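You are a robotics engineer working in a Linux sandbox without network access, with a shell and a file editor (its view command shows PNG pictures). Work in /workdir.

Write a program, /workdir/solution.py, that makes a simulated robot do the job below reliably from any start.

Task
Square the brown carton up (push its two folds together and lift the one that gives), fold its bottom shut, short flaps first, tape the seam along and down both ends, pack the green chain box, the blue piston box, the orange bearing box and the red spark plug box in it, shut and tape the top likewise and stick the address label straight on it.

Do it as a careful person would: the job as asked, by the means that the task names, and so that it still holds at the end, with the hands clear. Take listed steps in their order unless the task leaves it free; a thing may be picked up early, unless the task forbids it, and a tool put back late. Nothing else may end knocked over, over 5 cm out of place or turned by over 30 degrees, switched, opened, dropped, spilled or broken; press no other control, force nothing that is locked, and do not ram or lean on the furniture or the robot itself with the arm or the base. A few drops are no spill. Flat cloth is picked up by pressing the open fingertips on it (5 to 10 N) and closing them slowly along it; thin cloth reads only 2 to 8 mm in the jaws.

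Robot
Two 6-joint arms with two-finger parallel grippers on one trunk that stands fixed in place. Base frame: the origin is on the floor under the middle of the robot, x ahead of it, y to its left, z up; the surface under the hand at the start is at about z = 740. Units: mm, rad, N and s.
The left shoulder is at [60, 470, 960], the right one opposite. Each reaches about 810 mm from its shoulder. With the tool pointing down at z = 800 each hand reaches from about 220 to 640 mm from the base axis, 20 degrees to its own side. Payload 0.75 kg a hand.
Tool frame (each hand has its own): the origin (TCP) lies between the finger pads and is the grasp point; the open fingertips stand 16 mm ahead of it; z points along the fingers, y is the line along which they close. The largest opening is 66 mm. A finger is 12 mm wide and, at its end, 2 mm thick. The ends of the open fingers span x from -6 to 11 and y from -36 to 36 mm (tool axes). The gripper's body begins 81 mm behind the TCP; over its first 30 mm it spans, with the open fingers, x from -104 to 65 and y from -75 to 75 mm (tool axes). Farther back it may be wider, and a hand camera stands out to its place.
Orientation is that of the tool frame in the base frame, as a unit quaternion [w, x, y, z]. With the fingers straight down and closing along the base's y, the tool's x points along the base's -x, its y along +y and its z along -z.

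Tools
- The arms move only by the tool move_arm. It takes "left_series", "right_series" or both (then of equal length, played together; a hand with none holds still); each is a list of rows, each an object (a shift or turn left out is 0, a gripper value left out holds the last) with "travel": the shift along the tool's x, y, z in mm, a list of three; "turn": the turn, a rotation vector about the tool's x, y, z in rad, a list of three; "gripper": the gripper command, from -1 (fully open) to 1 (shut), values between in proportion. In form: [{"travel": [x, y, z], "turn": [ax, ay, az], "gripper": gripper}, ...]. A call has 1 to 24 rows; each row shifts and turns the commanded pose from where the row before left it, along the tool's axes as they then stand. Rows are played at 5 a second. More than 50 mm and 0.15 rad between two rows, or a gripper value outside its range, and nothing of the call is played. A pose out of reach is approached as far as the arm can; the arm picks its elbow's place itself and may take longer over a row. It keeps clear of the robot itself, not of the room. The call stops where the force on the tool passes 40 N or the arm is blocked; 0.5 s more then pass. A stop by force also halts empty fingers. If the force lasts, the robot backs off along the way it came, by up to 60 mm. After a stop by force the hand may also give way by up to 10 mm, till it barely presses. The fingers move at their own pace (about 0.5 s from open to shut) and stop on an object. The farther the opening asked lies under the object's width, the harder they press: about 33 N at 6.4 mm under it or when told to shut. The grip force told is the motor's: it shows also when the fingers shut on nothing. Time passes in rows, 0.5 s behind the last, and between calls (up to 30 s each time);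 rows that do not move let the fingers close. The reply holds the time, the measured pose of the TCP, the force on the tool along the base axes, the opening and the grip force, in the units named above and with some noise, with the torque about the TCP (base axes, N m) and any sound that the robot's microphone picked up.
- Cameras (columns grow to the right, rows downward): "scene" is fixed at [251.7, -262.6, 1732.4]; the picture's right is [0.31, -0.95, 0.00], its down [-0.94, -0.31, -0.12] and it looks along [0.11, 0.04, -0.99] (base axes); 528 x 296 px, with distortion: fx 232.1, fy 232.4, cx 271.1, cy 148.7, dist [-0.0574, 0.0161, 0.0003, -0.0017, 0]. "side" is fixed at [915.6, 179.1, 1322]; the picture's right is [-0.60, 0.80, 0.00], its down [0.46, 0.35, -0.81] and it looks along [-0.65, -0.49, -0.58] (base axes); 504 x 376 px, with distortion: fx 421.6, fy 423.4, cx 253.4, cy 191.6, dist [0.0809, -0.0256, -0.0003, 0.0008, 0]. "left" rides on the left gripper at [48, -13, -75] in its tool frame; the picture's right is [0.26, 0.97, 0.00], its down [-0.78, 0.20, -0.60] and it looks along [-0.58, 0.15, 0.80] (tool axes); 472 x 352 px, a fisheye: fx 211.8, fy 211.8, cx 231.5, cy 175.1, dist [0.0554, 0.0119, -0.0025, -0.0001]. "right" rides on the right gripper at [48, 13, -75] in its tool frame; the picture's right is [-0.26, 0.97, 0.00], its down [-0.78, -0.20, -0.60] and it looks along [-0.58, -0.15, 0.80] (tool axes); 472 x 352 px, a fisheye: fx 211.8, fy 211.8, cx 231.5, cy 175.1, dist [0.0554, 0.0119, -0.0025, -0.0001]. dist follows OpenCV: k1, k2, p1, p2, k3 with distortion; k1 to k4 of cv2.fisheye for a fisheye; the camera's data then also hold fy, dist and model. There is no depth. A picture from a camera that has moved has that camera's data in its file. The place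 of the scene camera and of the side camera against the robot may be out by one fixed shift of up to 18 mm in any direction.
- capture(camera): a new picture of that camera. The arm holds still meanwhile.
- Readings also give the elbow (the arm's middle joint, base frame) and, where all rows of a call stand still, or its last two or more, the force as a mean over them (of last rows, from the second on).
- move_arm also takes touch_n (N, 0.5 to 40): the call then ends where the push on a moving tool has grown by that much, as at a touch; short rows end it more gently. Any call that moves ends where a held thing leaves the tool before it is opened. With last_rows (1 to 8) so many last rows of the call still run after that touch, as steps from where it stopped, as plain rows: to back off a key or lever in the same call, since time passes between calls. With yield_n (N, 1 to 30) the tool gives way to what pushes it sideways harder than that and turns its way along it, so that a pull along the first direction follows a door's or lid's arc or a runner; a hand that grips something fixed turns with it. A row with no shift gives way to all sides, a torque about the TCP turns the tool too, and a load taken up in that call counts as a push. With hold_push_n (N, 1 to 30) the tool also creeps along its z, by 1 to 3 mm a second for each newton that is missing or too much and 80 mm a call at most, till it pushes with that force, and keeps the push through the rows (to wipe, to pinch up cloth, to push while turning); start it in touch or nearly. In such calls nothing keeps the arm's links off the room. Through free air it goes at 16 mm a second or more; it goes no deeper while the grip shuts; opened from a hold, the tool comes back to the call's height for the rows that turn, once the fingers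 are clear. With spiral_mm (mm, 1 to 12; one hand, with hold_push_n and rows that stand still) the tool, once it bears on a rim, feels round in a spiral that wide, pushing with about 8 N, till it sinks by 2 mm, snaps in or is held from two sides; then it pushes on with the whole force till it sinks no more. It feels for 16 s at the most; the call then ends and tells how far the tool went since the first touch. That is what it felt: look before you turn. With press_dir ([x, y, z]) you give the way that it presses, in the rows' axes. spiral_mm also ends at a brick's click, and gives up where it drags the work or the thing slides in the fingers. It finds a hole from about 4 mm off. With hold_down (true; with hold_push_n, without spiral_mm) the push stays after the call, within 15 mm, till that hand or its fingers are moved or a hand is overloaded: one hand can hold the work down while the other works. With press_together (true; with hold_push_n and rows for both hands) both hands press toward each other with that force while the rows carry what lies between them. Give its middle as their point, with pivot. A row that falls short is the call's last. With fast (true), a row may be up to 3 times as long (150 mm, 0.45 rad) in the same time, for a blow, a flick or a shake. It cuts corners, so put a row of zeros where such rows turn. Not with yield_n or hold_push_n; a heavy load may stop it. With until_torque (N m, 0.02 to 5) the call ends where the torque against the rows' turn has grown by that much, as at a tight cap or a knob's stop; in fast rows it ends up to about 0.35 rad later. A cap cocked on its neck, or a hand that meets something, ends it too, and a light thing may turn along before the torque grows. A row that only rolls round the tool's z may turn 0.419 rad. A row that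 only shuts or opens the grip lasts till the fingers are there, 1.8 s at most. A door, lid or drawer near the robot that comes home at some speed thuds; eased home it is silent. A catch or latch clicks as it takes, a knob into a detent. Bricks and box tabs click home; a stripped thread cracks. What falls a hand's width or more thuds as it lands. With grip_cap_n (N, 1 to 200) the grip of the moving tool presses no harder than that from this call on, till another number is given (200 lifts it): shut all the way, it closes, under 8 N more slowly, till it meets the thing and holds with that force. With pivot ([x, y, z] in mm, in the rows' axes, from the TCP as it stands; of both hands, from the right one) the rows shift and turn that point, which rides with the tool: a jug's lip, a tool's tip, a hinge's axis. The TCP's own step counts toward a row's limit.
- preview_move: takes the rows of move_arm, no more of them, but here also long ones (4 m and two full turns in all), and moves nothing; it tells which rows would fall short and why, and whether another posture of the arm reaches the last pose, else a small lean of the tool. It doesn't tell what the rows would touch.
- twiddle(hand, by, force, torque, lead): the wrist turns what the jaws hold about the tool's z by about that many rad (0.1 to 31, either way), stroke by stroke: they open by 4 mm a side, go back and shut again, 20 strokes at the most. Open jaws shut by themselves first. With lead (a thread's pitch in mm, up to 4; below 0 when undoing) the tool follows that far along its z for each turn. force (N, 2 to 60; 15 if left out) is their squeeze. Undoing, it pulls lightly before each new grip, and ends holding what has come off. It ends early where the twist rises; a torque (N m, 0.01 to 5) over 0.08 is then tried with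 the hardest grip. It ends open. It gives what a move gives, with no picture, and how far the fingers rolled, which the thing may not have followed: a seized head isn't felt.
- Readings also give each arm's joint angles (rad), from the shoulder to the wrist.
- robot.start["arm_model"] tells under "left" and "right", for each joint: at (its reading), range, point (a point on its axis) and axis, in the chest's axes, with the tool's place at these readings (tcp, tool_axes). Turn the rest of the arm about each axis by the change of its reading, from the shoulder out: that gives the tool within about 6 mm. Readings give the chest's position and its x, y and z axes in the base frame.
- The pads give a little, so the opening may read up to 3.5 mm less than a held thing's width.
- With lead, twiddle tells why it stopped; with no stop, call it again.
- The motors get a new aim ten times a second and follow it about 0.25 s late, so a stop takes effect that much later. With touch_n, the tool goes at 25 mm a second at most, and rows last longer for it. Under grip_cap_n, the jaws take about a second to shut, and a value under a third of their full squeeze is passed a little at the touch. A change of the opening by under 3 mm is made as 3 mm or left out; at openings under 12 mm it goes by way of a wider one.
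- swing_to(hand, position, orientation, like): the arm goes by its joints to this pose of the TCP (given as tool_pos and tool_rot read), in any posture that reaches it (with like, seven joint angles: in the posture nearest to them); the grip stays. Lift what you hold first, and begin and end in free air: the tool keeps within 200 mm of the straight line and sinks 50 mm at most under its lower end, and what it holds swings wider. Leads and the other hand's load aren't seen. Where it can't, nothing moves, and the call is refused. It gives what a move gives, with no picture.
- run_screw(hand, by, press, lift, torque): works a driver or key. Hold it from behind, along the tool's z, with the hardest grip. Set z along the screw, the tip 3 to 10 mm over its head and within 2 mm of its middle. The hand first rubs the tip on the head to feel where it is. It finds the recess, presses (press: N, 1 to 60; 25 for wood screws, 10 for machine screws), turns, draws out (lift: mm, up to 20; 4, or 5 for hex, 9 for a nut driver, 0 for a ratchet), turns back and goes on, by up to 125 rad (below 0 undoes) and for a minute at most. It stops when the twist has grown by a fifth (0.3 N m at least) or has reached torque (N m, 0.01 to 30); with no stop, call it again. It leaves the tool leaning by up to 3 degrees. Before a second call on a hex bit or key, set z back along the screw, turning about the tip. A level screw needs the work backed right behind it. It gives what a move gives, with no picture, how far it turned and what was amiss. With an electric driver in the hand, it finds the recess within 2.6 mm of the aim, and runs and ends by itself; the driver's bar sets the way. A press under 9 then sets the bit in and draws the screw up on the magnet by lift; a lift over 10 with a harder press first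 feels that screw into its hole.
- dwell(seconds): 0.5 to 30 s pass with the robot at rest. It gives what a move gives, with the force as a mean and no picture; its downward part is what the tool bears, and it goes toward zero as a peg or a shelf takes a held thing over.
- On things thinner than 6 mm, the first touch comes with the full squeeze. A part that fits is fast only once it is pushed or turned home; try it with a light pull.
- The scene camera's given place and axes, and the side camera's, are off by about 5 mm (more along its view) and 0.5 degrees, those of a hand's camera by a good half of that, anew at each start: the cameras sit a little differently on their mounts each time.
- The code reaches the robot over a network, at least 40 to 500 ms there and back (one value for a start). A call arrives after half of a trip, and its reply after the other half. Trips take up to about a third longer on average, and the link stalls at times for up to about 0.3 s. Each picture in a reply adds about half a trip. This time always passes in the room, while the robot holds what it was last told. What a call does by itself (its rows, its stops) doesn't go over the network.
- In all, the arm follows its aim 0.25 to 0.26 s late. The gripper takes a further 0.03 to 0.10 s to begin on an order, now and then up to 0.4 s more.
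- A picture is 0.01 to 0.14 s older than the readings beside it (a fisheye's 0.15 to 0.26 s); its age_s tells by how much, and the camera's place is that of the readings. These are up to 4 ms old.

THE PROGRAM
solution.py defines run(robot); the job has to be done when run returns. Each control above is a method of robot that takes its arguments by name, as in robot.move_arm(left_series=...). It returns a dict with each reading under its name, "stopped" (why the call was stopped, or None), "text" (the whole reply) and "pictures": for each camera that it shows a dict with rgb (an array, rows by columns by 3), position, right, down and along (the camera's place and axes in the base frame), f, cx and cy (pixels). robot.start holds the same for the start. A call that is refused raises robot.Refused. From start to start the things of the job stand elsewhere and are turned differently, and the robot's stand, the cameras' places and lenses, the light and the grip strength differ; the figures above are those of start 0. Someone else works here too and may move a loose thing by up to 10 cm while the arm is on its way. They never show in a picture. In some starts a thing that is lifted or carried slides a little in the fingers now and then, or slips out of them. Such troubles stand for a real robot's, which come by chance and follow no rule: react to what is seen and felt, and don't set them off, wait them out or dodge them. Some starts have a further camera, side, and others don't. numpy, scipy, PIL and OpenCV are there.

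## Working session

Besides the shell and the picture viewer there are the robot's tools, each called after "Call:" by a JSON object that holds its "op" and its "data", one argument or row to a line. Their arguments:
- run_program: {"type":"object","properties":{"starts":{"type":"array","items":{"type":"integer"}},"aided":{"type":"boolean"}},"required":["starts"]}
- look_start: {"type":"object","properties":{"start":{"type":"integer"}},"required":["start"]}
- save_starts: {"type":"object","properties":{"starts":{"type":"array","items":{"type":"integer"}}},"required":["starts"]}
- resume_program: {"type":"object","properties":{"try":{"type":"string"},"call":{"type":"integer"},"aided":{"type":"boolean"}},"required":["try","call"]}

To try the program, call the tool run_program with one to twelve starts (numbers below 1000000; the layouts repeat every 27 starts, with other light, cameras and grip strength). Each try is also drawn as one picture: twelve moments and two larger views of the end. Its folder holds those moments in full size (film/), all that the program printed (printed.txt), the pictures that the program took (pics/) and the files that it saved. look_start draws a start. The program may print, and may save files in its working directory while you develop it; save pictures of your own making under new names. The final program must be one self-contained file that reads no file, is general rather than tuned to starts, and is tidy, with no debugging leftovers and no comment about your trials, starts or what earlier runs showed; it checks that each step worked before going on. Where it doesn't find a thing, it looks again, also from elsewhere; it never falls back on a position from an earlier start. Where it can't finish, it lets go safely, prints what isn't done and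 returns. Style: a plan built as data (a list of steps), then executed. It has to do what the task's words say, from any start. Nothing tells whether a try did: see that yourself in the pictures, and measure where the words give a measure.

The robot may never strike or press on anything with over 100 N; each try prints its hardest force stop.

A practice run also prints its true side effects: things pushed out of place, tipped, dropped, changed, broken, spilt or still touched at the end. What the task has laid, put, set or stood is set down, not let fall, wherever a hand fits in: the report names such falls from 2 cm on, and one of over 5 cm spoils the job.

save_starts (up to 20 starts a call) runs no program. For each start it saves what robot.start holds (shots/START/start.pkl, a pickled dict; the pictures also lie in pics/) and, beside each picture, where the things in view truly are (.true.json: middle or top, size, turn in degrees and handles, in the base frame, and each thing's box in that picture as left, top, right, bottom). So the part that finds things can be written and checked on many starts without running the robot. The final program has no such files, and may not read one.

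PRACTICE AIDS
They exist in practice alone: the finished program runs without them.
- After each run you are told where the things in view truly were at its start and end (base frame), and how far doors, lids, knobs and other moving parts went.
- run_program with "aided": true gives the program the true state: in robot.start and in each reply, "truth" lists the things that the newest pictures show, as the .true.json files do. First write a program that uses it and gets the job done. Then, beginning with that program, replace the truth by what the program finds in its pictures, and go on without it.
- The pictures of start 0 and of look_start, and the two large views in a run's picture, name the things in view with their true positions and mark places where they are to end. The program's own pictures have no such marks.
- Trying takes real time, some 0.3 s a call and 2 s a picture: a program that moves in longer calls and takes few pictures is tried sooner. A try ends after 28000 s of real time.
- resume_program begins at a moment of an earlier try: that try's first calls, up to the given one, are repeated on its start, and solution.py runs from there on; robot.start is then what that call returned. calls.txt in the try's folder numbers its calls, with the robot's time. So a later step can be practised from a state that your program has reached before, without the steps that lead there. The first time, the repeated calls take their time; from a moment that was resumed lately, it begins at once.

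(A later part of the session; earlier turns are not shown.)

Call:
{"op": "run_program", "data": {
  "starts": [222,223,224,225,226,227,228,229,230,231]
}}

```text
start 222: the program ran to its end; ended at 1079 s after 472 calls; force stops 0; side effects: none; picture: runs/097_start222/film.png
truly, at the start (base frame, mm): brown carton middle [463.0, -228.0, 742.0], turned -101.0 degrees; green chain box middle [287.0, 0.0, 751.0], turned 91.0 degrees; brown carton inside top [419.0, -219.0, 813.0], turned -101.0 degrees; blue piston box middle [419.0, 93.0, 761.0], turned 97.0 degrees; orange bearing box middle [573.0, -6.0, 750.0], turned -157.0 degrees; red spark plug box middle [480.0, 19.0, 752.0], turned -170.0 degrees; address label middle [551.0, 175.0, 815.0], turned -90.0 degrees; brown carton back bottom flap middle [351.0, -348.0, 751.0], turned to 0.0 degrees (shut 90.0, open 0.0); brown carton front bottom flap middle [378.0, -211.0, 742.0], turned to 0.0 degrees (shut 90.0, open 0.0); brown carton left bottom flap middle [388.0, -182.0, 748.0], turned to 0.0 degrees (shut 90.0, open 0.0); brown carton back wall middle [436.0, -365.0, 751.0], turned to 178.0 degrees (shut 90.0, open 0.0); brown carton left wall middle [468.0, -198.0, 748.0], turned to 2.0 degrees (shut 90.0, open 0.0); label feeder middle [577.0, 175.0, 777.0], turned -90.0 degrees; brown carton back top flap middle [520.0, -382.0, 751.0], turned to 0.0 degrees (shut 90.0, open 0.0); brown carton front top flap middle [547.0, -244.0, 742.0], turned to 0.0 degrees (shut 90.0, open 0.0); brown carton left top flap middle [549.0, -214.0, 748.0], turned to 0.0 degrees (shut 90.0, open 0.0)
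truly, at the end (base frame, mm): brown carton middle [360.0, -172.0, 792.0], turned 151.0 degrees; green chain box middle [391.0, -110.0, 798.0], turned 61.0 degrees; brown carton inside top [395.0, -109.0, 748.0], turned 151.0 degrees; blue piston box middle [401.0, -113.0, 766.0], turned -119.0 degrees; red spark plug box middle [392.0, -107.0, 821.0], turned 61.0 degrees; address label middle [395.0, -109.0, 845.0], turned -119.0 degrees; brown carton front top flap middle [378.0, -140.0, 843.0], turned to 90.3 degrees (shut 90.0, open 0.0); brown carton left top flap middle [451.0, -141.0, 839.0], turned to 90.0 degrees (shut 90.0, open 0.0); white linen tray middle [385.0, 410.0, 760.0], turned -90.0 degrees; red tape gun middle [278.0, -515.0, 781.0], turned -3.0 degrees; brown carton right top flap middle [336.0, -75.0, 839.0], turned to 90.0 degrees (shut 90.0, open 0.0); brown carton back top flap middle [409.0, -75.0, 843.0], turned to 90.3 degrees (shut 90.0, open 0.0); brown carton left wall middle [482.0, -157.0, 792.0], turned to 88.1 degrees (shut 90.0, open 0.0); brown carton front bottom flap middle [378.0, -140.0, 742.0], turned to 90.0 degrees (shut 90.0, open 0.0); brown carton right wall middle [304.0, -58.0, 792.0], turned to 88.1 degrees (shut 90.0, open 0.0); brown carton left bottom flap middle [451.0, -141.0, 745.0], turned to 89.7 degrees (shut 90.0, open 0.0)
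truly, parts that move: brown carton back bottom flap turns from 90 (shut) to 0 (open) degrees: 0 at the start, -81 to 90.3 on the way, 90 at the end; brown carton front bottom flap turns from 90 (shut) to 0 (open) degrees: 0 at the start, -76.8 to 90.4 on the way, 90 at the end; brown carton left bottom flap turns from 90 (shut) to 0 (open) degrees: 0 at the start, -1.1 to 153.7 on the way, 89.7 at the end; brown carton back wall turns from 90 (shut) to 0 (open) degrees: 178 at the start, 45 to 178 on the way, 91.9 at the end; brown carton left wall turns from 90 (shut) to 0 (open) degrees: 2 at the start, 2 to 135 on the way, 88.1 at the end; brown carton back top flap turns from 90 (shut) to 0 (open) degrees: 0 at the start, -78 to 90.4 on the way, 90.3 at the end; brown carton front top flap turns from 90 (shut) to 0 (open) degrees: 0 at the start, -78.3 to 90.4 on the way, 90.3 at the end; brown carton left top flap turns from 90 (shut) to 0 (open) degrees: 0 at the start, -1.4 to 160.6 on the way, 90 at the end
Could not put the tape gun back after the top: a move ended early (stopped in row 18 (right hand): the held thing left the tool; the commanded pose is now the measured one).
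Could not put the tape gun back after the top: there is no room or reach to take the tape gun.
Could not put the tape gun back after the top: there is no room or reach to take the tape gun.
Could not put the tape gun back after the top: there is no room or reach to take the tape gun.
The label lies -3 mm along and 1 mm across from the middle, turned by -1 degrees.
Not done: put the tape gun back after the top.

start 223: the program ran to its end; ended at 930 s after 399 calls; force stops 0; side effects: none; picture: runs/097_start223/film.png
truly, at the start (base frame, mm): brown carton middle [353.0, -1.0, 742.0], turned -95.0 degrees; green chain box middle [433.0, 190.0, 751.0], turned 147.0 degrees; brown carton inside top [309.0, 3.0, 813.0], turned -95.0 degrees; blue piston box middle [555.0, 126.0, 761.0], turned 178.0 degrees; orange bearing box middle [551.0, -33.0, 750.0], turned 180.0 degrees; red spark plug box middle [296.0, 289.0, 752.0], turned -4.0 degrees; address label middle [571.0, 251.0, 815.0], turned -86.0 degrees; brown carton left wall middle [356.0, 29.0, 748.0], turned to 2.0 degrees (shut 90.0, open 0.0); brown carton back wall middle [340.0, -141.0, 751.0], turned to 178.0 degrees (shut 90.0, open 0.0); brown carton front bottom flap middle [267.0, 6.0, 742.0], turned to 0.0 degrees (shut 90.0, open 0.0); brown carton left bottom flap middle [274.0, 36.0, 748.0], turned to 0.0 degrees (shut 90.0, open 0.0); brown carton front top flap middle [439.0, -9.0, 742.0], turned to 0.0 degrees (shut 90.0, open 0.0); brown carton back bottom flap middle [254.0, -133.0, 751.0], turned to 0.0 degrees (shut 90.0, open 0.0); brown carton left top flap middle [438.0, 21.0, 748.0], turned to 0.0 degrees (shut 90.0, open 0.0); brown carton back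 top flap middle [426.0, -148.0, 751.0], turned to 0.0 degrees (shut 90.0, open 0.0); label feeder middle [597.0, 253.0, 777.0], turned -86.0 degrees
truly, at the end (base frame, mm): brown carton middle [351.0, -172.0, 792.0], turned 150.0 degrees; green chain box middle [385.0, -107.0, 798.0], turned 59.0 degrees; brown carton inside top [387.0, -110.0, 748.0], turned 150.0 degrees; blue piston box middle [394.0, -116.0, 767.0], turned -121.0 degrees; orange bearing box middle [345.0, -87.0, 757.0], turned 59.0 degrees; red spark plug box middle [384.0, -107.0, 821.0], turned -122.0 degrees; address label middle [389.0, -108.0, 845.0], turned -120.0 degrees; brown carton front top flap middle [369.0, -141.0, 843.0], turned to 90.3 degrees (shut 90.0, open 0.0); brown carton left top flap middle [441.0, -143.0, 839.0], turned to 90.0 degrees (shut 90.0, open 0.0); brown carton right top flap middle [328.0, -75.0, 839.0], turned to 90.0 degrees (shut 90.0, open 0.0); brown carton back top flap middle [401.0, -77.0, 843.0], turned to 90.3 degrees (shut 90.0, open 0.0); brown carton left wall middle [473.0, -160.0, 792.0], turned to 87.9 degrees (shut 90.0, open 0.0); red tape gun middle [445.0, -483.0, 769.0], turned 16.0 degrees; white linen tray middle [385.0, 510.0, 760.0], turned -90.0 degrees; brown carton front bottom flap middle [369.0, -141.0, 742.0], turned to 90.0 degrees (shut 90.0, open 0.0); brown carton right wall middle [297.0, -58.0, 792.0], turned to 87.9 degrees (shut 90.0, open 0.0)
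truly, parts that move: brown carton left wall turns from 90 (shut) to 0 (open) degrees: 2 at the start, 2 to 135 on the way, 87.9 at the end; brown carton back wall turns from 90 (shut) to 0 (open) degrees: 178 at the start, 45 to 178 on the way, 92.1 at the end; brown carton front bottom flap turns from 90 (shut) to 0 (open) degrees: 0 at the start, -77.1 to 90.4 on the way, 90 at the end; brown carton left bottom flap turns from 90 (shut) to 0 (open) degrees: 0 at the start, -0.7 to 155 on the way, 89.7 at the end; brown carton front top flap turns from 90 (shut) to 0 (open) degrees: 0 at the start, -79 to 90.4 on the way, 90.3 at the end; brown carton back bottom flap turns from 90 (shut) to 0 (open) degrees: 0 at the start, -86.2 to 90.3 on the way, 90 at the end; brown carton left top flap turns from 90 (shut) to 0 (open) degrees: 0 at the start, -1.4 to 160.7 on the way, 90 at the end; brown carton back top flap turns from 90 (shut) to 0 (open) degrees: 0 at the start, -80.5 to 90.4 on the way, 90.3 at the end
The label lies -4 mm along and -2 mm across from the middle, turned by -0 degrees.
The carton is packed and labelled.

start 224: the program ran to its end; ended at 955 s after 409 calls; force stops 0; side effects: none; picture: runs/097_start224/film.png
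truly, at the start (base frame, mm): brown carton middle [455.0, -80.0, 742.0], turned -90.0 degrees; green chain box middle [367.0, 149.0, 751.0], turned 87.0 degrees; brown carton inside top [410.0, -80.0, 813.0], turned -90.0 degrees; blue piston box middle [483.0, 237.0, 761.0], turned 4.0 degrees; orange bearing box middle [543.0, 110.0, 750.0], turned 152.0 degrees; red spark plug box middle [355.0, 273.0, 752.0], turned 38.0 degrees; address label middle [600.0, 220.0, 815.0], turned -90.0 degrees; brown carton left bottom flap middle [373.0, -50.0, 748.0], turned to 0.0 degrees (shut 90.0, open 0.0); brown carton front bottom flap middle [369.0, -80.0, 742.0], turned to 0.0 degrees (shut 90.0, open 0.0); brown carton back bottom flap middle [369.0, -220.0, 751.0], turned to 0.0 degrees (shut 90.0, open 0.0); brown carton left wall middle [455.0, -50.0, 748.0], turned to 2.0 degrees (shut 90.0, open 0.0); brown carton back wall middle [455.0, -220.0, 751.0], turned to 178.0 degrees (shut 90.0, open 0.0); brown carton left top flap middle [537.0, -50.0, 748.0], turned to 0.0 degrees (shut 90.0, open 0.0); brown carton front top flap middle [541.0, -80.0, 742.0], turned to 0.0 degrees (shut 90.0, open 0.0); brown carton back top flap middle [541.0, -220.0, 751.0], turned to 0.0 degrees (shut 90.0, open 0.0); label feeder middle [626.0, 220.0, 777.0], turned -90.0 degrees
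truly, at the end (base frame, mm): brown carton middle [358.0, -164.0, 792.0], turned 152.0 degrees; green chain box middle [389.0, -101.0, 798.0], turned 60.0 degrees; brown carton inside top [392.0, -101.0, 748.0], turned 152.0 degrees; blue piston box middle [402.0, -108.0, 767.0], turned 151.0 degrees; orange bearing box middle [351.0, -76.0, 757.0], turned 62.0 degrees; red spark plug box middle [388.0, -99.0, 820.0], turned 61.0 degrees; address label middle [391.0, -104.0, 845.0], turned -118.0 degrees; brown carton front top flap middle [375.0, -133.0, 843.0], turned to 90.3 degrees (shut 90.0, open 0.0); brown carton left top flap middle [448.0, -132.0, 839.0], turned to 90.1 degrees (shut 90.0, open 0.0); brown carton right top flap middle [332.0, -68.0, 839.0], turned to 90.0 degrees (shut 90.0, open 0.0); brown carton back top flap middle [405.0, -67.0, 843.0], turned to 90.3 degrees (shut 90.0, open 0.0); brown carton left wall middle [480.0, -148.0, 792.0], turned to 87.8 degrees (shut 90.0, open 0.0); red tape gun middle [477.0, -460.0, 769.0], turned 9.0 degrees; brown carton front bottom flap middle [375.0, -133.0, 742.0], turned to 90.0 degrees (shut 90.0, open 0.0); white linen tray middle [435.0, 510.0, 760.0], turned -90.0 degrees; brown carton right wall middle [300.0, -52.0, 792.0], turned to 87.8 degrees (shut 90.0, open 0.0)
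truly, parts that move: brown carton left bottom flap turns from 90 (shut) to 0 (open) degrees: 0 at the start, -0.7 to 150.8 on the way, 89.7 at the end; brown carton front bottom flap turns from 90 (shut) to 0 (open) degrees: 0 at the start, -78.2 to 90.4 on the way, 90 at the end; brown carton back bottom flap turns from 90 (shut) to 0 (open) degrees: 0 at the start, -80.7 to 90.3 on the way, 90 at the end; brown carton left wall turns from 90 (shut) to 0 (open) degrees: 2 at the start, 2 to 135 on the way, 87.8 at the end; brown carton back wall turns from 90 (shut) to 0 (open) degrees: 178 at the start, 45 to 178 on the way, 92.2 at the end; brown carton left top flap turns from 90 (shut) to 0 (open) degrees: 0 at the start, -1.4 to 160.4 on the way, 90.1 at the end; brown carton front top flap turns from 90 (shut) to 0 (open) degrees: 0 at the start, -77.8 to 90.4 on the way, 90.3 at the end; brown carton back top flap turns from 90 (shut) to 0 (open) degrees: 0 at the start, -80.5 to 90.4 on the way, 90.3 at the end
The label lies -5 mm along and 3 mm across from the middle, turned by -1 degrees.
The carton is packed and labelled.

start 225: the program ran to its end; ended at 1292 s after 505 calls; force stops 0; side effects: none; picture: runs/097_start225/film.png
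truly, at the start (base frame, mm): brown carton middle [315.0, -96.0, 742.0], turned -75.0 degrees; green chain box middle [273.0, 279.0, 751.0], turned -160.0 degrees; brown carton inside top [272.0, -108.0, 813.0], turned -75.0 degrees; blue piston box middle [323.0, 126.0, 761.0], turned -42.0 degrees; orange bearing box middle [402.0, 276.0, 750.0], turned 36.0 degrees; red spark plug box middle [497.0, 21.0, 752.0], turned 75.0 degrees; address label middle [506.0, 246.0, 815.0], turned -106.0 degrees; brown carton left wall middle [307.0, -67.0, 748.0], turned to 2.0 degrees (shut 90.0, open 0.0); brown carton left bottom flap middle [227.0, -89.0, 748.0], turned to 0.0 degrees (shut 90.0, open 0.0); label feeder middle [531.0, 239.0, 777.0], turned -106.0 degrees; brown carton front bottom flap middle [231.0, -119.0, 742.0], turned to 0.0 degrees (shut 90.0, open 0.0); brown carton left top flap middle [386.0, -46.0, 748.0], turned to 0.0 degrees (shut 90.0, open 0.0); brown carton front top flap middle [398.0, -74.0, 742.0], turned to 0.0 degrees (shut 90.0, open 0.0); brown carton back wall middle [351.0, -231.0, 751.0], turned to 178.0 degrees (shut 90.0, open 0.0); brown carton back bottom flap middle [268.0, -254.0, 751.0], turned to 0.0 degrees (shut 90.0, open 0.0); brown carton back top flap middle [435.0, -209.0, 751.0], turned to 0.0 degrees (shut 90.0, open 0.0)
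truly, at the end (base frame, mm): brown carton middle [344.0, -174.0, 792.0], turned 150.0 degrees; green chain box middle [385.0, -107.0, 798.0], turned -119.0 degrees; brown carton inside top [380.0, -112.0, 748.0], turned 150.0 degrees; blue piston box middle [393.0, -115.0, 767.0], turned 152.0 degrees; orange bearing box middle [343.0, -90.0, 757.0], turned -30.0 degrees; red spark plug box middle [379.0, -109.0, 821.0], turned -119.0 degrees; address label middle [377.0, -108.0, 845.0], turned -120.0 degrees; brown carton front top flap middle [362.0, -143.0, 843.0], turned to 90.3 degrees (shut 90.0, open 0.0); brown carton left top flap middle [435.0, -144.0, 839.0], turned to 90.5 degrees (shut 90.0, open 0.0); brown carton right top flap middle [321.0, -77.0, 839.0], turned to 90.0 degrees (shut 90.0, open 0.0); red tape gun middle [431.0, -447.0, 769.0], turned 10.0 degrees; brown carton back top flap middle [394.0, -78.0, 843.0], turned to 90.3 degrees (shut 90.0, open 0.0); brown carton left wall middle [466.0, -161.0, 792.0], turned to 88.1 degrees (shut 90.0, open 0.0); white linen tray middle [335.0, 510.0, 760.0], turned -90.0 degrees; brown carton front bottom flap middle [362.0, -143.0, 742.0], turned to 90.0 degrees (shut 90.0, open 0.0); label feeder middle [531.0, 239.0, 777.0], turned -106.0 degrees
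truly, parts that move: brown carton left wall turns from 90 (shut) to 0 (open) degrees: 2 at the start, 2 to 135 on the way, 88.1 at the end; brown carton left bottom flap turns from 90 (shut) to 0 (open) degrees: 0 at the start, -0.8 to 153.5 on the way, 89.7 at the end; brown carton front bottom flap turns from 90 (shut) to 0 (open) degrees: 0 at the start, -77.3 to 90.4 on the way, 90 at the end; brown carton left top flap turns from 90 (shut) to 0 (open) degrees: 0 at the start, -1.4 to 160.9 on the way, 90.5 at the end; brown carton front top flap turns from 90 (shut) to 0 (open) degrees: 0 at the start, -78.4 to 90.4 on the way, 90.3 at the end; brown carton back wall turns from 90 (shut) to 0 (open) degrees: 178 at the start, 45 to 178 on the way, 91.9 at the end; brown carton back bottom flap turns from 90 (shut) to 0 (open) degrees: 0 at the start, -73.3 to 90.4 on the way, 90 at the end; brown carton back top flap turns from 90 (shut) to 0 (open) degrees: 0 at the start, -81 to 90.4 on the way, 90.3 at the end
Could not bring the flat carton within reach: the carton did not come to lie within reach.
Could not bring the flat carton within reach: the carton did not come to lie within reach.
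The label lies 3 mm along and -1 mm across from the middle, turned by 0 degrees.
The carton is packed and labelled.

start 226: the program ran to its end; ended at 1029 s after 427 calls; force stops 0; side effects: none; picture: runs/097_start226/film.png
truly, at the start (base frame, mm): green chain box middle [421.0, 34.0, 751.0], turned 19.0 degrees; brown carton inside top [438.0, -195.0, 813.0], turned -59.0 degrees; blue piston box middle [419.0, 136.0, 761.0], turned 33.0 degrees; orange bearing box middle [416.0, 222.0, 750.0], turned -107.0 degrees; red spark plug box middle [576.0, 35.0, 752.0], turned 40.0 degrees; address label middle [570.0, 171.0, 815.0], turned -76.0 degrees; brown carton left bottom flap middle [390.0, -188.0, 748.0], turned to 0.0 degrees (shut 90.0, open 0.0); brown carton front bottom flap middle [402.0, -216.0, 742.0], turned to 0.0 degrees (shut 90.0, open 0.0); brown carton left wall middle [460.0, -146.0, 748.0], turned to 2.0 degrees (shut 90.0, open 0.0); brown carton back bottom flap middle [474.0, -336.0, 751.0], turned to 0.0 degrees (shut 90.0, open 0.0); brown carton left top flap middle [531.0, -103.0, 748.0], turned to 0.0 degrees (shut 90.0, open 0.0); brown carton front top flap middle [550.0, -127.0, 742.0], turned to 0.0 degrees (shut 90.0, open 0.0); brown carton back wall middle [548.0, -292.0, 751.0], turned to 178.0 degrees (shut 90.0, open 0.0); white linen tray middle [435.0, 460.0, 760.0], turned -90.0 degrees; brown carton back top flap middle [622.0, -247.0, 751.0], turned to 0.0 degrees (shut 90.0, open 0.0); red tape gun middle [534.0, -491.0, 769.0], turned 11.0 degrees
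truly, at the end (base frame, mm): brown carton middle [350.0, -168.0, 792.0], turned 151.0 degrees; green chain box middle [387.0, -105.0, 798.0], turned -119.0 degrees; brown carton inside top [385.0, -105.0, 748.0], turned 151.0 degrees; blue piston box middle [403.0, -112.0, 767.0], turned -117.0 degrees; orange bearing box middle [347.0, -76.0, 757.0], turned 150.0 degrees; red spark plug box middle [386.0, -99.0, 820.0], turned -118.0 degrees; address label middle [386.0, -104.0, 845.0], turned -118.0 degrees; brown carton front top flap middle [367.0, -137.0, 843.0], turned to 90.3 degrees (shut 90.0, open 0.0); brown carton left top flap middle [439.0, -137.0, 839.0], turned to 90.4 degrees (shut 90.0, open 0.0); brown carton right top flap middle [325.0, -70.0, 839.0], turned to 90.4 degrees (shut 90.0, open 0.0); brown carton back top flap middle [397.0, -70.0, 843.0], turned to 90.3 degrees (shut 90.0, open 0.0); brown carton left wall middle [471.0, -152.0, 792.0], turned to 87.3 degrees (shut 90.0, open 0.0); white linen tray middle [435.0, 460.0, 760.0], turned -90.0 degrees; brown carton front bottom flap middle [367.0, -137.0, 742.0], turned to 90.0 degrees (shut 90.0, open 0.0); brown carton right wall middle [293.0, -54.0, 792.0], turned to 87.3 degrees (shut 90.0, open 0.0); brown carton left bottom flap middle [439.0, -137.0, 745.0], turned to 89.7 degrees (shut 90.0, open 0.0)
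truly, parts that move: brown carton left bottom flap turns from 90 (shut) to 0 (open) degrees: 0 at the start, 0 to 154.3 on the way, 89.7 at the end; brown carton front bottom flap turns from 90 (shut) to 0 (open) degrees: 0 at the start, -78.4 to 90.4 on the way, 90 at the end; brown carton left wall turns from 90 (shut) to 0 (open) degrees: 2 at the start, 2 to 135 on the way, 87.3 at the end; brown carton back bottom flap turns from 90 (shut) to 0 (open) degrees: 0 at the start, -79.3 to 90.3 on the way, 90 at the end; brown carton left top flap turns from 90 (shut) to 0 (open) degrees: 0 at the start, -1.4 to 160.9 on the way, 90.4 at the end; brown carton front top flap turns from 90 (shut) to 0 (open) degrees: 0 at the start, -81.3 to 90.4 on the way, 90.3 at the end; brown carton back wall turns from 90 (shut) to 0 (open) degrees: 178 at the start, 45 to 178 on the way, 92.7 at the end; brown carton back top flap turns from 90 (shut) to 0 (open) degrees: 0 at the start, -79.2 to 90.4 on the way, 90.3 at the end
Could not fold the top short flaps: the short flaps did not stay down.
The label lies -2 mm along and -1 mm across from the middle, turned by 0 degrees.
The carton is packed and labelled.

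start 227: the program ran to its end; ended at 1008 s after 424 calls; force stops 0; side effects: none; picture: runs/097_start227/film.png
truly, at the start (base frame, mm): green chain box middle [350.0, 39.0, 751.0], turned 82.0 degrees; brown carton inside top [447.0, -90.0, 813.0], turned -101.0 degrees; blue piston box middle [454.0, 126.0, 761.0], turned 172.0 degrees; orange bearing box middle [538.0, 65.0, 750.0], turned -113.0 degrees; red spark plug box middle [370.0, 215.0, 752.0], turned 50.0 degrees; address label middle [611.0, 227.0, 815.0], turned -88.0 degrees; brown carton back bottom flap middle [380.0, -219.0, 751.0], turned to 0.0 degrees (shut 90.0, open 0.0); brown carton front bottom flap middle [406.0, -82.0, 742.0], turned to 0.0 degrees (shut 90.0, open 0.0); brown carton left bottom flap middle [416.0, -53.0, 748.0], turned to 0.0 degrees (shut 90.0, open 0.0); brown carton back wall middle [464.0, -235.0, 751.0], turned to 178.0 degrees (shut 90.0, open 0.0); brown carton left wall middle [497.0, -69.0, 748.0], turned to 2.0 degrees (shut 90.0, open 0.0); brown carton back top flap middle [549.0, -252.0, 751.0], turned to 0.0 degrees (shut 90.0, open 0.0); brown carton front top flap middle [576.0, -114.0, 742.0], turned to 0.0 degrees (shut 90.0, open 0.0); brown carton left top flap middle [578.0, -84.0, 748.0], turned to 0.0 degrees (shut 90.0, open 0.0); label feeder middle [637.0, 228.0, 777.0], turned -88.0 degrees; white linen tray middle [435.0, 460.0, 760.0], turned -90.0 degrees
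truly, at the end (base frame, mm): brown carton middle [354.0, -166.0, 792.0], turned 150.0 degrees; green chain box middle [387.0, -103.0, 798.0], turned 59.0 degrees; brown carton inside top [389.0, -104.0, 748.0], turned 150.0 degrees; blue piston box middle [396.0, -110.0, 767.0], turned -30.0 degrees; orange bearing box middle [348.0, -80.0, 757.0], turned 149.0 degrees; red spark plug box middle [387.0, -102.0, 821.0], turned 59.0 degrees; address label middle [389.0, -100.0, 845.0], turned -119.0 degrees; brown carton front top flap middle [372.0, -135.0, 843.0], turned to 90.3 degrees (shut 90.0, open 0.0); brown carton left top flap middle [443.0, -136.0, 839.0], turned to 90.6 degrees (shut 90.0, open 0.0); brown carton right top flap middle [330.0, -68.0, 839.0], turned to 90.0 degrees (shut 90.0, open 0.0); brown carton back top flap middle [402.0, -69.0, 843.0], turned to 90.3 degrees (shut 90.0, open 0.0); brown carton left wall middle [475.0, -152.0, 792.0], turned to 87.3 degrees (shut 90.0, open 0.0); white linen tray middle [435.0, 460.0, 760.0], turned -90.0 degrees; brown carton front bottom flap middle [372.0, -135.0, 742.0], turned to 90.0 degrees (shut 90.0, open 0.0); brown carton right wall middle [298.0, -51.0, 792.0], turned to 87.3 degrees (shut 90.0, open 0.0); brown carton left bottom flap middle [443.0, -136.0, 745.0], turned to 89.7 degrees (shut 90.0, open 0.0)
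truly, parts that move: brown carton back bottom flap turns from 90 (shut) to 0 (open) degrees: 0 at the start, -82 to 90.3 on the way, 90 at the end; brown carton front bottom flap turns from 90 (shut) to 0 (open) degrees: 0 at the start, -79.5 to 90.4 on the way, 90 at the end; brown carton left bottom flap turns from 90 (shut) to 0 (open) degrees: 0 at the start, -1.9 to 154.6 on the way, 89.7 at the end; brown carton back wall turns from 90 (shut) to 0 (open) degrees: 178 at the start, 45 to 178 on the way, 92.7 at the end; brown carton left wall turns from 90 (shut) to 0 (open) degrees: 2 at the start, 2 to 135 on the way, 87.3 at the end; brown carton back top flap turns from 90 (shut) to 0 (open) degrees: 0 at the start, -80 to 90.4 on the way, 90.3 at the end; brown carton front top flap turns from 90 (shut) to 0 (open) degrees: 0 at the start, -80.5 to 90.4 on the way, 90.3 at the end; brown carton left top flap turns from 90 (shut) to 0 (open) degrees: 0 at the start, -1.4 to 160.9 on the way, 90.6 at the end
Could not take the tape gun for the top: a move ended early (stopped in row 5 (right hand): the held thing left the tool; the commanded pose is now the measured one).
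The label lies -1 mm along and -3 mm across from the middle, turned by 1 degrees.
The carton is packed and labelled.

start 228: the program ran to its end; ended at 964 s after 406 calls; force stops 0; side effects: none; picture: runs/097_start228/film.png
truly, at the start (base frame, mm): brown carton middle [443.0, -156.0, 742.0], turned -110.0 degrees; green chain box middle [323.0, 81.0, 751.0], turned 140.0 degrees; brown carton inside top [401.0, -141.0, 813.0], turned -110.0 degrees; blue piston box middle [467.0, 42.0, 761.0], turned 113.0 degrees; orange bearing box middle [603.0, 45.0, 750.0], turned 59.0 degrees; red spark plug box middle [365.0, 210.0, 752.0], turned 167.0 degrees; address label middle [572.0, 181.0, 815.0], turned -95.0 degrees; brown carton back bottom flap middle [315.0, -259.0, 751.0], turned to 0.0 degrees (shut 90.0, open 0.0); brown carton back wall middle [396.0, -288.0, 751.0], turned to 178.0 degrees (shut 90.0, open 0.0); brown carton front bottom flap middle [362.0, -127.0, 742.0], turned to 0.0 degrees (shut 90.0, open 0.0); brown carton left bottom flap middle [376.0, -100.0, 748.0], turned to 0.0 degrees (shut 90.0, open 0.0); brown carton left wall middle [453.0, -128.0, 748.0], turned to 2.0 degrees (shut 90.0, open 0.0); brown carton back top flap middle [477.0, -317.0, 751.0], turned to 0.0 degrees (shut 90.0, open 0.0); brown carton front top flap middle [524.0, -185.0, 742.0], turned to 0.0 degrees (shut 90.0, open 0.0); brown carton left top flap middle [531.0, -156.0, 748.0], turned to 0.0 degrees (shut 90.0, open 0.0); label feeder middle [598.0, 179.0, 777.0], turned -95.0 degrees
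truly, at the end (base frame, mm): brown carton middle [349.0, -172.0, 792.0], turned 151.0 degrees; green chain box middle [383.0, -112.0, 798.0], turned 61.0 degrees; brown carton inside top [384.0, -110.0, 748.0], turned 151.0 degrees; blue piston box middle [392.0, -118.0, 767.0], turned -28.0 degrees; orange bearing box middle [603.0, 45.0, 750.0], turned 59.0 degrees; red spark plug box middle [383.0, -110.0, 821.0], turned 62.0 degrees; address label middle [382.0, -110.0, 845.0], turned -119.0 degrees; brown carton front top flap middle [366.0, -141.0, 843.0], turned to 90.3 degrees (shut 90.0, open 0.0); brown carton left top flap middle [439.0, -141.0, 839.0], turned to 90.2 degrees (shut 90.0, open 0.0); brown carton right top flap middle [324.0, -76.0, 839.0], turned to 90.0 degrees (shut 90.0, open 0.0); white linen tray middle [385.0, 460.0, 760.0], turned -90.0 degrees; brown carton back top flap middle [397.0, -76.0, 843.0], turned to 90.3 degrees (shut 90.0, open 0.0); brown carton left wall middle [471.0, -157.0, 792.0], turned to 88.0 degrees (shut 90.0, open 0.0); brown carton front bottom flap middle [366.0, -141.0, 742.0], turned to 90.0 degrees (shut 90.0, open 0.0); brown carton right wall middle [292.0, -59.0, 792.0], turned to 88.0 degrees (shut 90.0, open 0.0); red tape gun middle [468.0, -519.0, 769.0], turned 2.0 degrees
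truly, parts that move: brown carton back bottom flap turns from 90 (shut) to 0 (open) degrees: 0 at the start, -82 to 90.3 on the way, 90 at the end; brown carton back wall turns from 90 (shut) to 0 (open) degrees: 178 at the start, 45 to 178 on the way, 92 at the end; brown carton front bottom flap turns from 90 (shut) to 0 (open) degrees: 0 at the start, -77.3 to 90.4 on the way, 90 at the end; brown carton left bottom flap turns from 90 (shut) to 0 (open) degrees: 0 at the start, 0 to 153.2 on the way, 89.7 at the end; brown carton left wall turns from 90 (shut) to 0 (open) degrees: 2 at the start, 2 to 135 on the way, 88 at the end; brown carton back top flap turns from 90 (shut) to 0 (open) degrees: 0 at the start, -83.3 to 90.4 on the way, 90.3 at the end; brown carton front top flap turns from 90 (shut) to 0 (open) degrees: 0 at the start, -79 to 90.4 on the way, 90.3 at the end; brown carton left top flap turns from 90 (shut) to 0 (open) degrees: 0 at the start, -1.4 to 161 on the way, 90.2 at the end
Could not pack the orange bearing box: there is no place for the orange bearing box.
The label lies 0 mm along and -0 mm across from the middle, turned by -1 degrees.
The carton is packed and labelled.

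start 229: the program ran to its end; ended at 1010 s after 413 calls; force stops 0; side effects: none; picture: runs/097_start229/film.png
truly, at the start (base frame, mm): brown carton middle [347.0, -207.0, 742.0], turned -85.0 degrees; green chain box middle [271.0, 79.0, 751.0], turned -117.0 degrees; brown carton inside top [303.0, -210.0, 813.0], turned -85.0 degrees; blue piston box middle [479.0, -33.0, 761.0], turned -19.0 degrees; orange bearing box middle [372.0, 72.0, 750.0], turned 60.0 degrees; red spark plug box middle [246.0, -31.0, 752.0], turned -23.0 degrees; address label middle [551.0, 91.0, 815.0], turned -65.0 degrees; white linen tray middle [335.0, 410.0, 760.0], turned -90.0 degrees; brown carton back wall middle [359.0, -346.0, 751.0], turned to 178.0 degrees (shut 90.0, open 0.0); brown carton back top flap middle [445.0, -339.0, 751.0], turned to 0.0 degrees (shut 90.0, open 0.0); brown carton front top flap middle [433.0, -199.0, 742.0], turned to 0.0 degrees (shut 90.0, open 0.0); brown carton left top flap middle [427.0, -170.0, 748.0], turned to 0.0 degrees (shut 90.0, open 0.0); brown carton left wall middle [344.0, -177.0, 748.0], turned to 2.0 degrees (shut 90.0, open 0.0); orange sock tray middle [590.0, 460.0, 760.0], turned -90.0 degrees; brown carton back bottom flap middle [273.0, -353.0, 751.0], turned to 0.0 degrees (shut 90.0, open 0.0); brown carton front bottom flap middle [261.0, -214.0, 742.0], turned to 0.0 degrees (shut 90.0, open 0.0)
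truly, at the end (base frame, mm): brown carton middle [354.0, -172.0, 792.0], turned 150.0 degrees; green chain box middle [389.0, -109.0, 798.0], turned -120.0 degrees; brown carton inside top [390.0, -110.0, 748.0], turned 150.0 degrees; blue piston box middle [401.0, -116.0, 767.0], turned 150.0 degrees; orange bearing box middle [352.0, -88.0, 757.0], turned -31.0 degrees; red spark plug box middle [390.0, -111.0, 821.0], turned 60.0 degrees; address label middle [389.0, -115.0, 845.0], turned -124.0 degrees; brown carton front top flap middle [372.0, -141.0, 843.0], turned to 90.3 degrees (shut 90.0, open 0.0); white linen tray middle [335.0, 410.0, 760.0], turned -90.0 degrees; brown carton left top flap middle [444.0, -143.0, 839.0], turned to 90.2 degrees (shut 90.0, open 0.0); brown carton right top flap middle [331.0, -74.0, 839.0], turned to 90.0 degrees (shut 90.0, open 0.0); brown carton back top flap middle [404.0, -76.0, 843.0], turned to 90.3 degrees (shut 90.0, open 0.0); brown carton left wall middle [476.0, -160.0, 792.0], turned to 87.8 degrees (shut 90.0, open 0.0); brown carton front bottom flap middle [372.0, -141.0, 742.0], turned to 90.0 degrees (shut 90.0, open 0.0); brown carton right wall middle [300.0, -57.0, 792.0], turned to 87.8 degrees (shut 90.0, open 0.0); brown carton left bottom flap middle [444.0, -143.0, 745.0], turned to 89.7 degrees (shut 90.0, open 0.0)
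truly, parts that move: brown carton back wall turns from 90 (shut) to 0 (open) degrees: 178 at the start, 45 to 178 on the way, 92.2 at the end; brown carton back top flap turns from 90 (shut) to 0 (open) degrees: 0 at the start, -80.4 to 90.4 on the way, 90.3 at the end; brown carton front top flap turns from 90 (shut) to 0 (open) degrees: 0 at the start, -80.2 to 90.4 on the way, 90.3 at the end; brown carton left top flap turns from 90 (shut) to 0 (open) degrees: 0 at the start, -1.4 to 160.1 on the way, 90.2 at the end; brown carton left wall turns from 90 (shut) to 0 (open) degrees: 2 at the start, 2 to 135 on the way, 87.8 at the end; brown carton back bottom flap turns from 90 (shut) to 0 (open) degrees: 0 at the start, -76.3 to 90.4 on the way, 90 at the end; brown carton front bottom flap turns from 90 (shut) to 0 (open) degrees: 0 at the start, -78 to 90.4 on the way, 90 at the end; brown carton left bottom flap turns from 90 (shut) to 0 (open) degrees: 0 at the start, 0 to 153.6 on the way, 89.7 at the end
The label lies -6 mm along and 5 mm across from the middle, turned by -4 degrees.
The carton is packed and labelled.

start 230: the program ran to its end; ended at 895 s after 405 calls; force stops 0; side effects: none; picture: runs/097_start230/film.png
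truly, at the start (base frame, mm): brown carton middle [349.0, -76.0, 742.0], turned -77.0 degrees; green chain box middle [253.0, 126.0, 751.0], turned -119.0 degrees; brown carton inside top [305.0, -86.0, 813.0], turned -77.0 degrees; blue piston box middle [385.0, 136.0, 761.0], turned -104.0 degrees; orange bearing box middle [500.0, 59.0, 750.0], turned -179.0 degrees; red spark plug box middle [354.0, 226.0, 752.0], turned 163.0 degrees; address label middle [562.0, 207.0, 815.0], turned -81.0 degrees; brown carton left wall middle [342.0, -47.0, 748.0], turned to 2.0 degrees (shut 90.0, open 0.0); brown carton left bottom flap middle [262.0, -65.0, 748.0], turned to 0.0 degrees (shut 90.0, open 0.0); brown carton front bottom flap middle [264.0, -95.0, 742.0], turned to 0.0 degrees (shut 90.0, open 0.0); brown carton back wall middle [379.0, -212.0, 751.0], turned to 178.0 degrees (shut 90.0, open 0.0); brown carton back bottom flap middle [295.0, -231.0, 751.0], turned to 0.0 degrees (shut 90.0, open 0.0); brown carton left top flap middle [423.0, -29.0, 748.0], turned to 0.0 degrees (shut 90.0, open 0.0); brown carton front top flap middle [433.0, -57.0, 742.0], turned to 0.0 degrees (shut 90.0, open 0.0); brown carton back top flap middle [464.0, -194.0, 751.0], turned to 0.0 degrees (shut 90.0, open 0.0); brown carton right top flap middle [466.0, -224.0, 744.0], turned to -0.0 degrees (shut 90.0, open 0.0)
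truly, at the end (base frame, mm): brown carton middle [354.0, -166.0, 792.0], turned 151.0 degrees; green chain box middle [387.0, -103.0, 798.0], turned -120.0 degrees; brown carton inside top [389.0, -103.0, 748.0], turned 151.0 degrees; blue piston box middle [399.0, -110.0, 767.0], turned 60.0 degrees; orange bearing box middle [348.0, -76.0, 757.0], turned 60.0 degrees; red spark plug box middle [386.0, -102.0, 821.0], turned 61.0 degrees; address label middle [391.0, -105.0, 845.0], turned -118.0 degrees; brown carton front top flap middle [372.0, -134.0, 843.0], turned to 90.3 degrees (shut 90.0, open 0.0); brown carton left top flap middle [444.0, -134.0, 839.0], turned to 90.2 degrees (shut 90.0, open 0.0); red tape gun middle [424.0, -443.0, 769.0], turned -6.0 degrees; brown carton right top flap middle [329.0, -68.0, 839.0], turned to 90.0 degrees (shut 90.0, open 0.0); brown carton back top flap middle [402.0, -69.0, 843.0], turned to 90.3 degrees (shut 90.0, open 0.0); brown carton left wall middle [476.0, -151.0, 792.0], turned to 87.9 degrees (shut 90.0, open 0.0); white linen tray middle [335.0, 510.0, 760.0], turned -90.0 degrees; brown carton front bottom flap middle [372.0, -134.0, 742.0], turned to 90.0 degrees (shut 90.0, open 0.0); brown carton right wall middle [298.0, -52.0, 792.0], turned to 87.9 degrees (shut 90.0, open 0.0)
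truly, parts that move: brown carton left wall turns from 90 (shut) to 0 (open) degrees: 2 at the start, 2 to 135 on the way, 87.9 at the end; brown carton left bottom flap turns from 90 (shut) to 0 (open) degrees: 0 at the start, 0 to 154.7 on the way, 89.7 at the end; brown carton front bottom flap turns from 90 (shut) to 0 (open) degrees: 0 at the start, -79.3 to 90.4 on the way, 90 at the end; brown carton back wall turns from 90 (shut) to 0 (open) degrees: 178 at the start, 45 to 178 on the way, 92.1 at the end; brown carton back bottom flap turns from 90 (shut) to 0 (open) degrees: 0 at the start, -79.6 to 90.3 on the way, 90 at the end; brown carton left top flap turns from 90 (shut) to 0 (open) degrees: 0 at the start, -1.4 to 160.6 on the way, 90.2 at the end; brown carton front top flap turns from 90 (shut) to 0 (open) degrees: 0 at the start, -81.7 to 90.4 on the way, 90.3 at the end; brown carton back top flap turns from 90 (shut) to 0 (open) degrees: 0 at the start, -81 to 90.4 on the way, 90.3 at the end
The label lies -6 mm along and -0 mm across from the middle, turned by -1 degrees.
The carton is packed and labelled.

start 231: the program ran to its end; ended at 108 s after 37 calls; force stops 0; side effects: none; picture: runs/097_start231/film.png
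truly, at the start (base frame, mm): brown carton middle [373.0, -144.0, 742.0], turned -78.0 degrees; green chain box middle [323.0, 51.0, 751.0], turned 172.0 degrees; brown carton inside top [329.0, -153.0, 813.0], turned -78.0 degrees; blue piston box middle [452.0, 30.0, 761.0], turned -86.0 degrees; orange bearing box middle [259.0, 130.0, 750.0], turned -138.0 degrees; red spark plug box middle [334.0, 199.0, 752.0], turned 105.0 degrees; address label middle [566.0, 131.0, 815.0], turned -122.0 degrees; brown carton left bottom flap middle [286.0, -132.0, 748.0], turned to 0.0 degrees (shut 90.0, open 0.0); brown carton front bottom flap middle [288.0, -162.0, 742.0], turned to 0.0 degrees (shut 90.0, open 0.0); brown carton left wall middle [366.0, -115.0, 748.0], turned to 2.0 degrees (shut 90.0, open 0.0); brown carton back bottom flap middle [317.0, -299.0, 751.0], turned to 0.0 degrees (shut 90.0, open 0.0); brown carton back wall middle [402.0, -281.0, 751.0], turned to 178.0 degrees (shut 90.0, open 0.0); brown carton left top flap middle [447.0, -98.0, 748.0], turned to 0.0 degrees (shut 90.0, open 0.0); brown carton front top flap middle [457.0, -126.0, 742.0], turned to 0.0 degrees (shut 90.0, open 0.0); brown carton back top flap middle [486.0, -263.0, 751.0], turned to 0.0 degrees (shut 90.0, open 0.0); leaflet middle [648.0, -198.0, 873.0], turned -90.0 degrees
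truly, at the end (base frame, mm): brown carton middle [373.0, -144.0, 742.0], turned -78.0 degrees; green chain box middle [323.0, 51.0, 751.0], turned 172.0 degrees; brown carton inside top [329.0, -153.0, 813.0], turned -78.0 degrees; blue piston box middle [452.0, 30.0, 761.0], turned -86.0 degrees; orange bearing box middle [259.0, 130.0, 750.0], turned -138.0 degrees; red spark plug box middle [334.0, 199.0, 752.0], turned 105.0 degrees; address label middle [566.0, 131.0, 815.0], turned -122.0 degrees; brown carton back bottom flap middle [317.0, -299.0, 751.0], turned to 0.0 degrees (shut 90.0, open 0.0); brown carton back wall middle [402.0, -281.0, 751.0], turned to 178.0 degrees (shut 90.0, open 0.0); white linen tray middle [335.0, 460.0, 760.0], turned -90.0 degrees; brown carton back top flap middle [486.0, -263.0, 751.0], turned to 0.0 degrees (shut 90.0, open 0.0); brown carton front bottom flap middle [288.0, -162.0, 742.0], turned to 0.0 degrees (shut 90.0, open 0.0); brown carton left bottom flap middle [286.0, -132.0, 748.0], turned to 0.0 degrees (shut 90.0, open 0.0); red tape gun middle [431.0, -512.0, 769.0], turned -6.0 degrees; brown carton left wall middle [366.0, -115.0, 748.0], turned to 2.0 degrees (shut 90.0, open 0.0); brown carton front top flap middle [457.0, -126.0, 742.0], turned to 0.0 degrees (shut 90.0, open 0.0)
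truly, parts that move: brown carton left bottom flap turns from 90 (shut) to 0 (open) degrees: 0 at the start, 0 to 0 on the way, 0 at the end; brown carton front bottom flap turns from 90 (shut) to 0 (open) degrees: 0 at the start, 0 to 0 on the way, 0 at the end; brown carton left wall turns from 90 (shut) to 0 (open) degrees: 2 at the start, 2 to 2 on the way, 2 at the end; brown carton back bottom flap turns from 90 (shut) to 0 (open) degrees: 0 at the start, 0 to 0 on the way, 0 at the end; brown carton back wall turns from 90 (shut) to 0 (open) degrees: 178 at the start, 178 to 178 on the way, 178 at the end; brown carton left top flap turns from 90 (shut) to 0 (open) degrees: 0 at the start, 0 to 0 on the way, 0 at the end; brown carton front top flap turns from 90 (shut) to 0 (open) degrees: 0 at the start, 0 to 0 on the way, 0 at the end; brown carton back top flap turns from 90 (shut) to 0 (open) degrees: 0 at the start, 0 to 0 on the way, 0 at the end
Could not clear a place to work: there is no place to square the carton up.
Could not clear a place to work: there is no place to square the carton up.
Could not clear a place to work: there is no place to square the carton up.
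Could not clear a place to work: there is no place to square the carton up.
Not done: clear a place to work; bring the flat carton within reach; square the carton up; stand it on its top flaps; bend it past square; set the carton at the work place to shut its bottom; spread the bottom long flaps; fold the bottom short flaps; fold the bottom long flaps; have the carton in place to tape its bottom; take the tape gun for the bottom; tape the bottom seam; put the tape gun back after the bottom; inspect the bottom tape; turn the carton upright; set the upright carton at the work place; spread the long flaps for packing; push the carton aside; pack the orange bearing box; pack the blue piston box; pack the green chain box; pack the red spark plug box; push the carton back; set the carton at the work place to shut its top; spread the top long flaps; fold the top short flaps; fold the top long flaps; have the carton in place to tape its top; take the tape gun for the top; tape the top seam; put the tape gun back after the top; inspect the top tape; take the address label; lay the address label on; press the address label on; inspect the address label; take the hands clear.
```

```bash
cd /workdir; ls -d runs/*start{15,42,69,96,123,150} runs/*start{12,39,66,93,120,147} 2>/dev/null | tr '\n' ' '; ls runs/097_start228/pics | wc -l; ls runs/097_start231/pics | tr '\n' ' ' | cut -c1-600
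```

```text
runs/071_start66 runs/073_start69 runs/074_start66 runs/075_start66 runs/091_start147 runs/091_start150 runs/092_start147 runs/095_start147 198
000_left.json 000_left.png 000_right.json 000_right.png 000_scene.json 000_scene.png 000_side.json 000_side.png 004_left.json 004_left.png 005_right.json 005_right.png 008_left.json 008_left.png 009_right.json 009_right.png 012_left.json 012_left.png 013_right.json 013_right.png 015_left.json 015_left.png 016_right.json 016_right.png 019_left.json 019_left.png 020_right.json 020_right.png 022_left.json 022_left.png 023_right.json 023_right.png 
```

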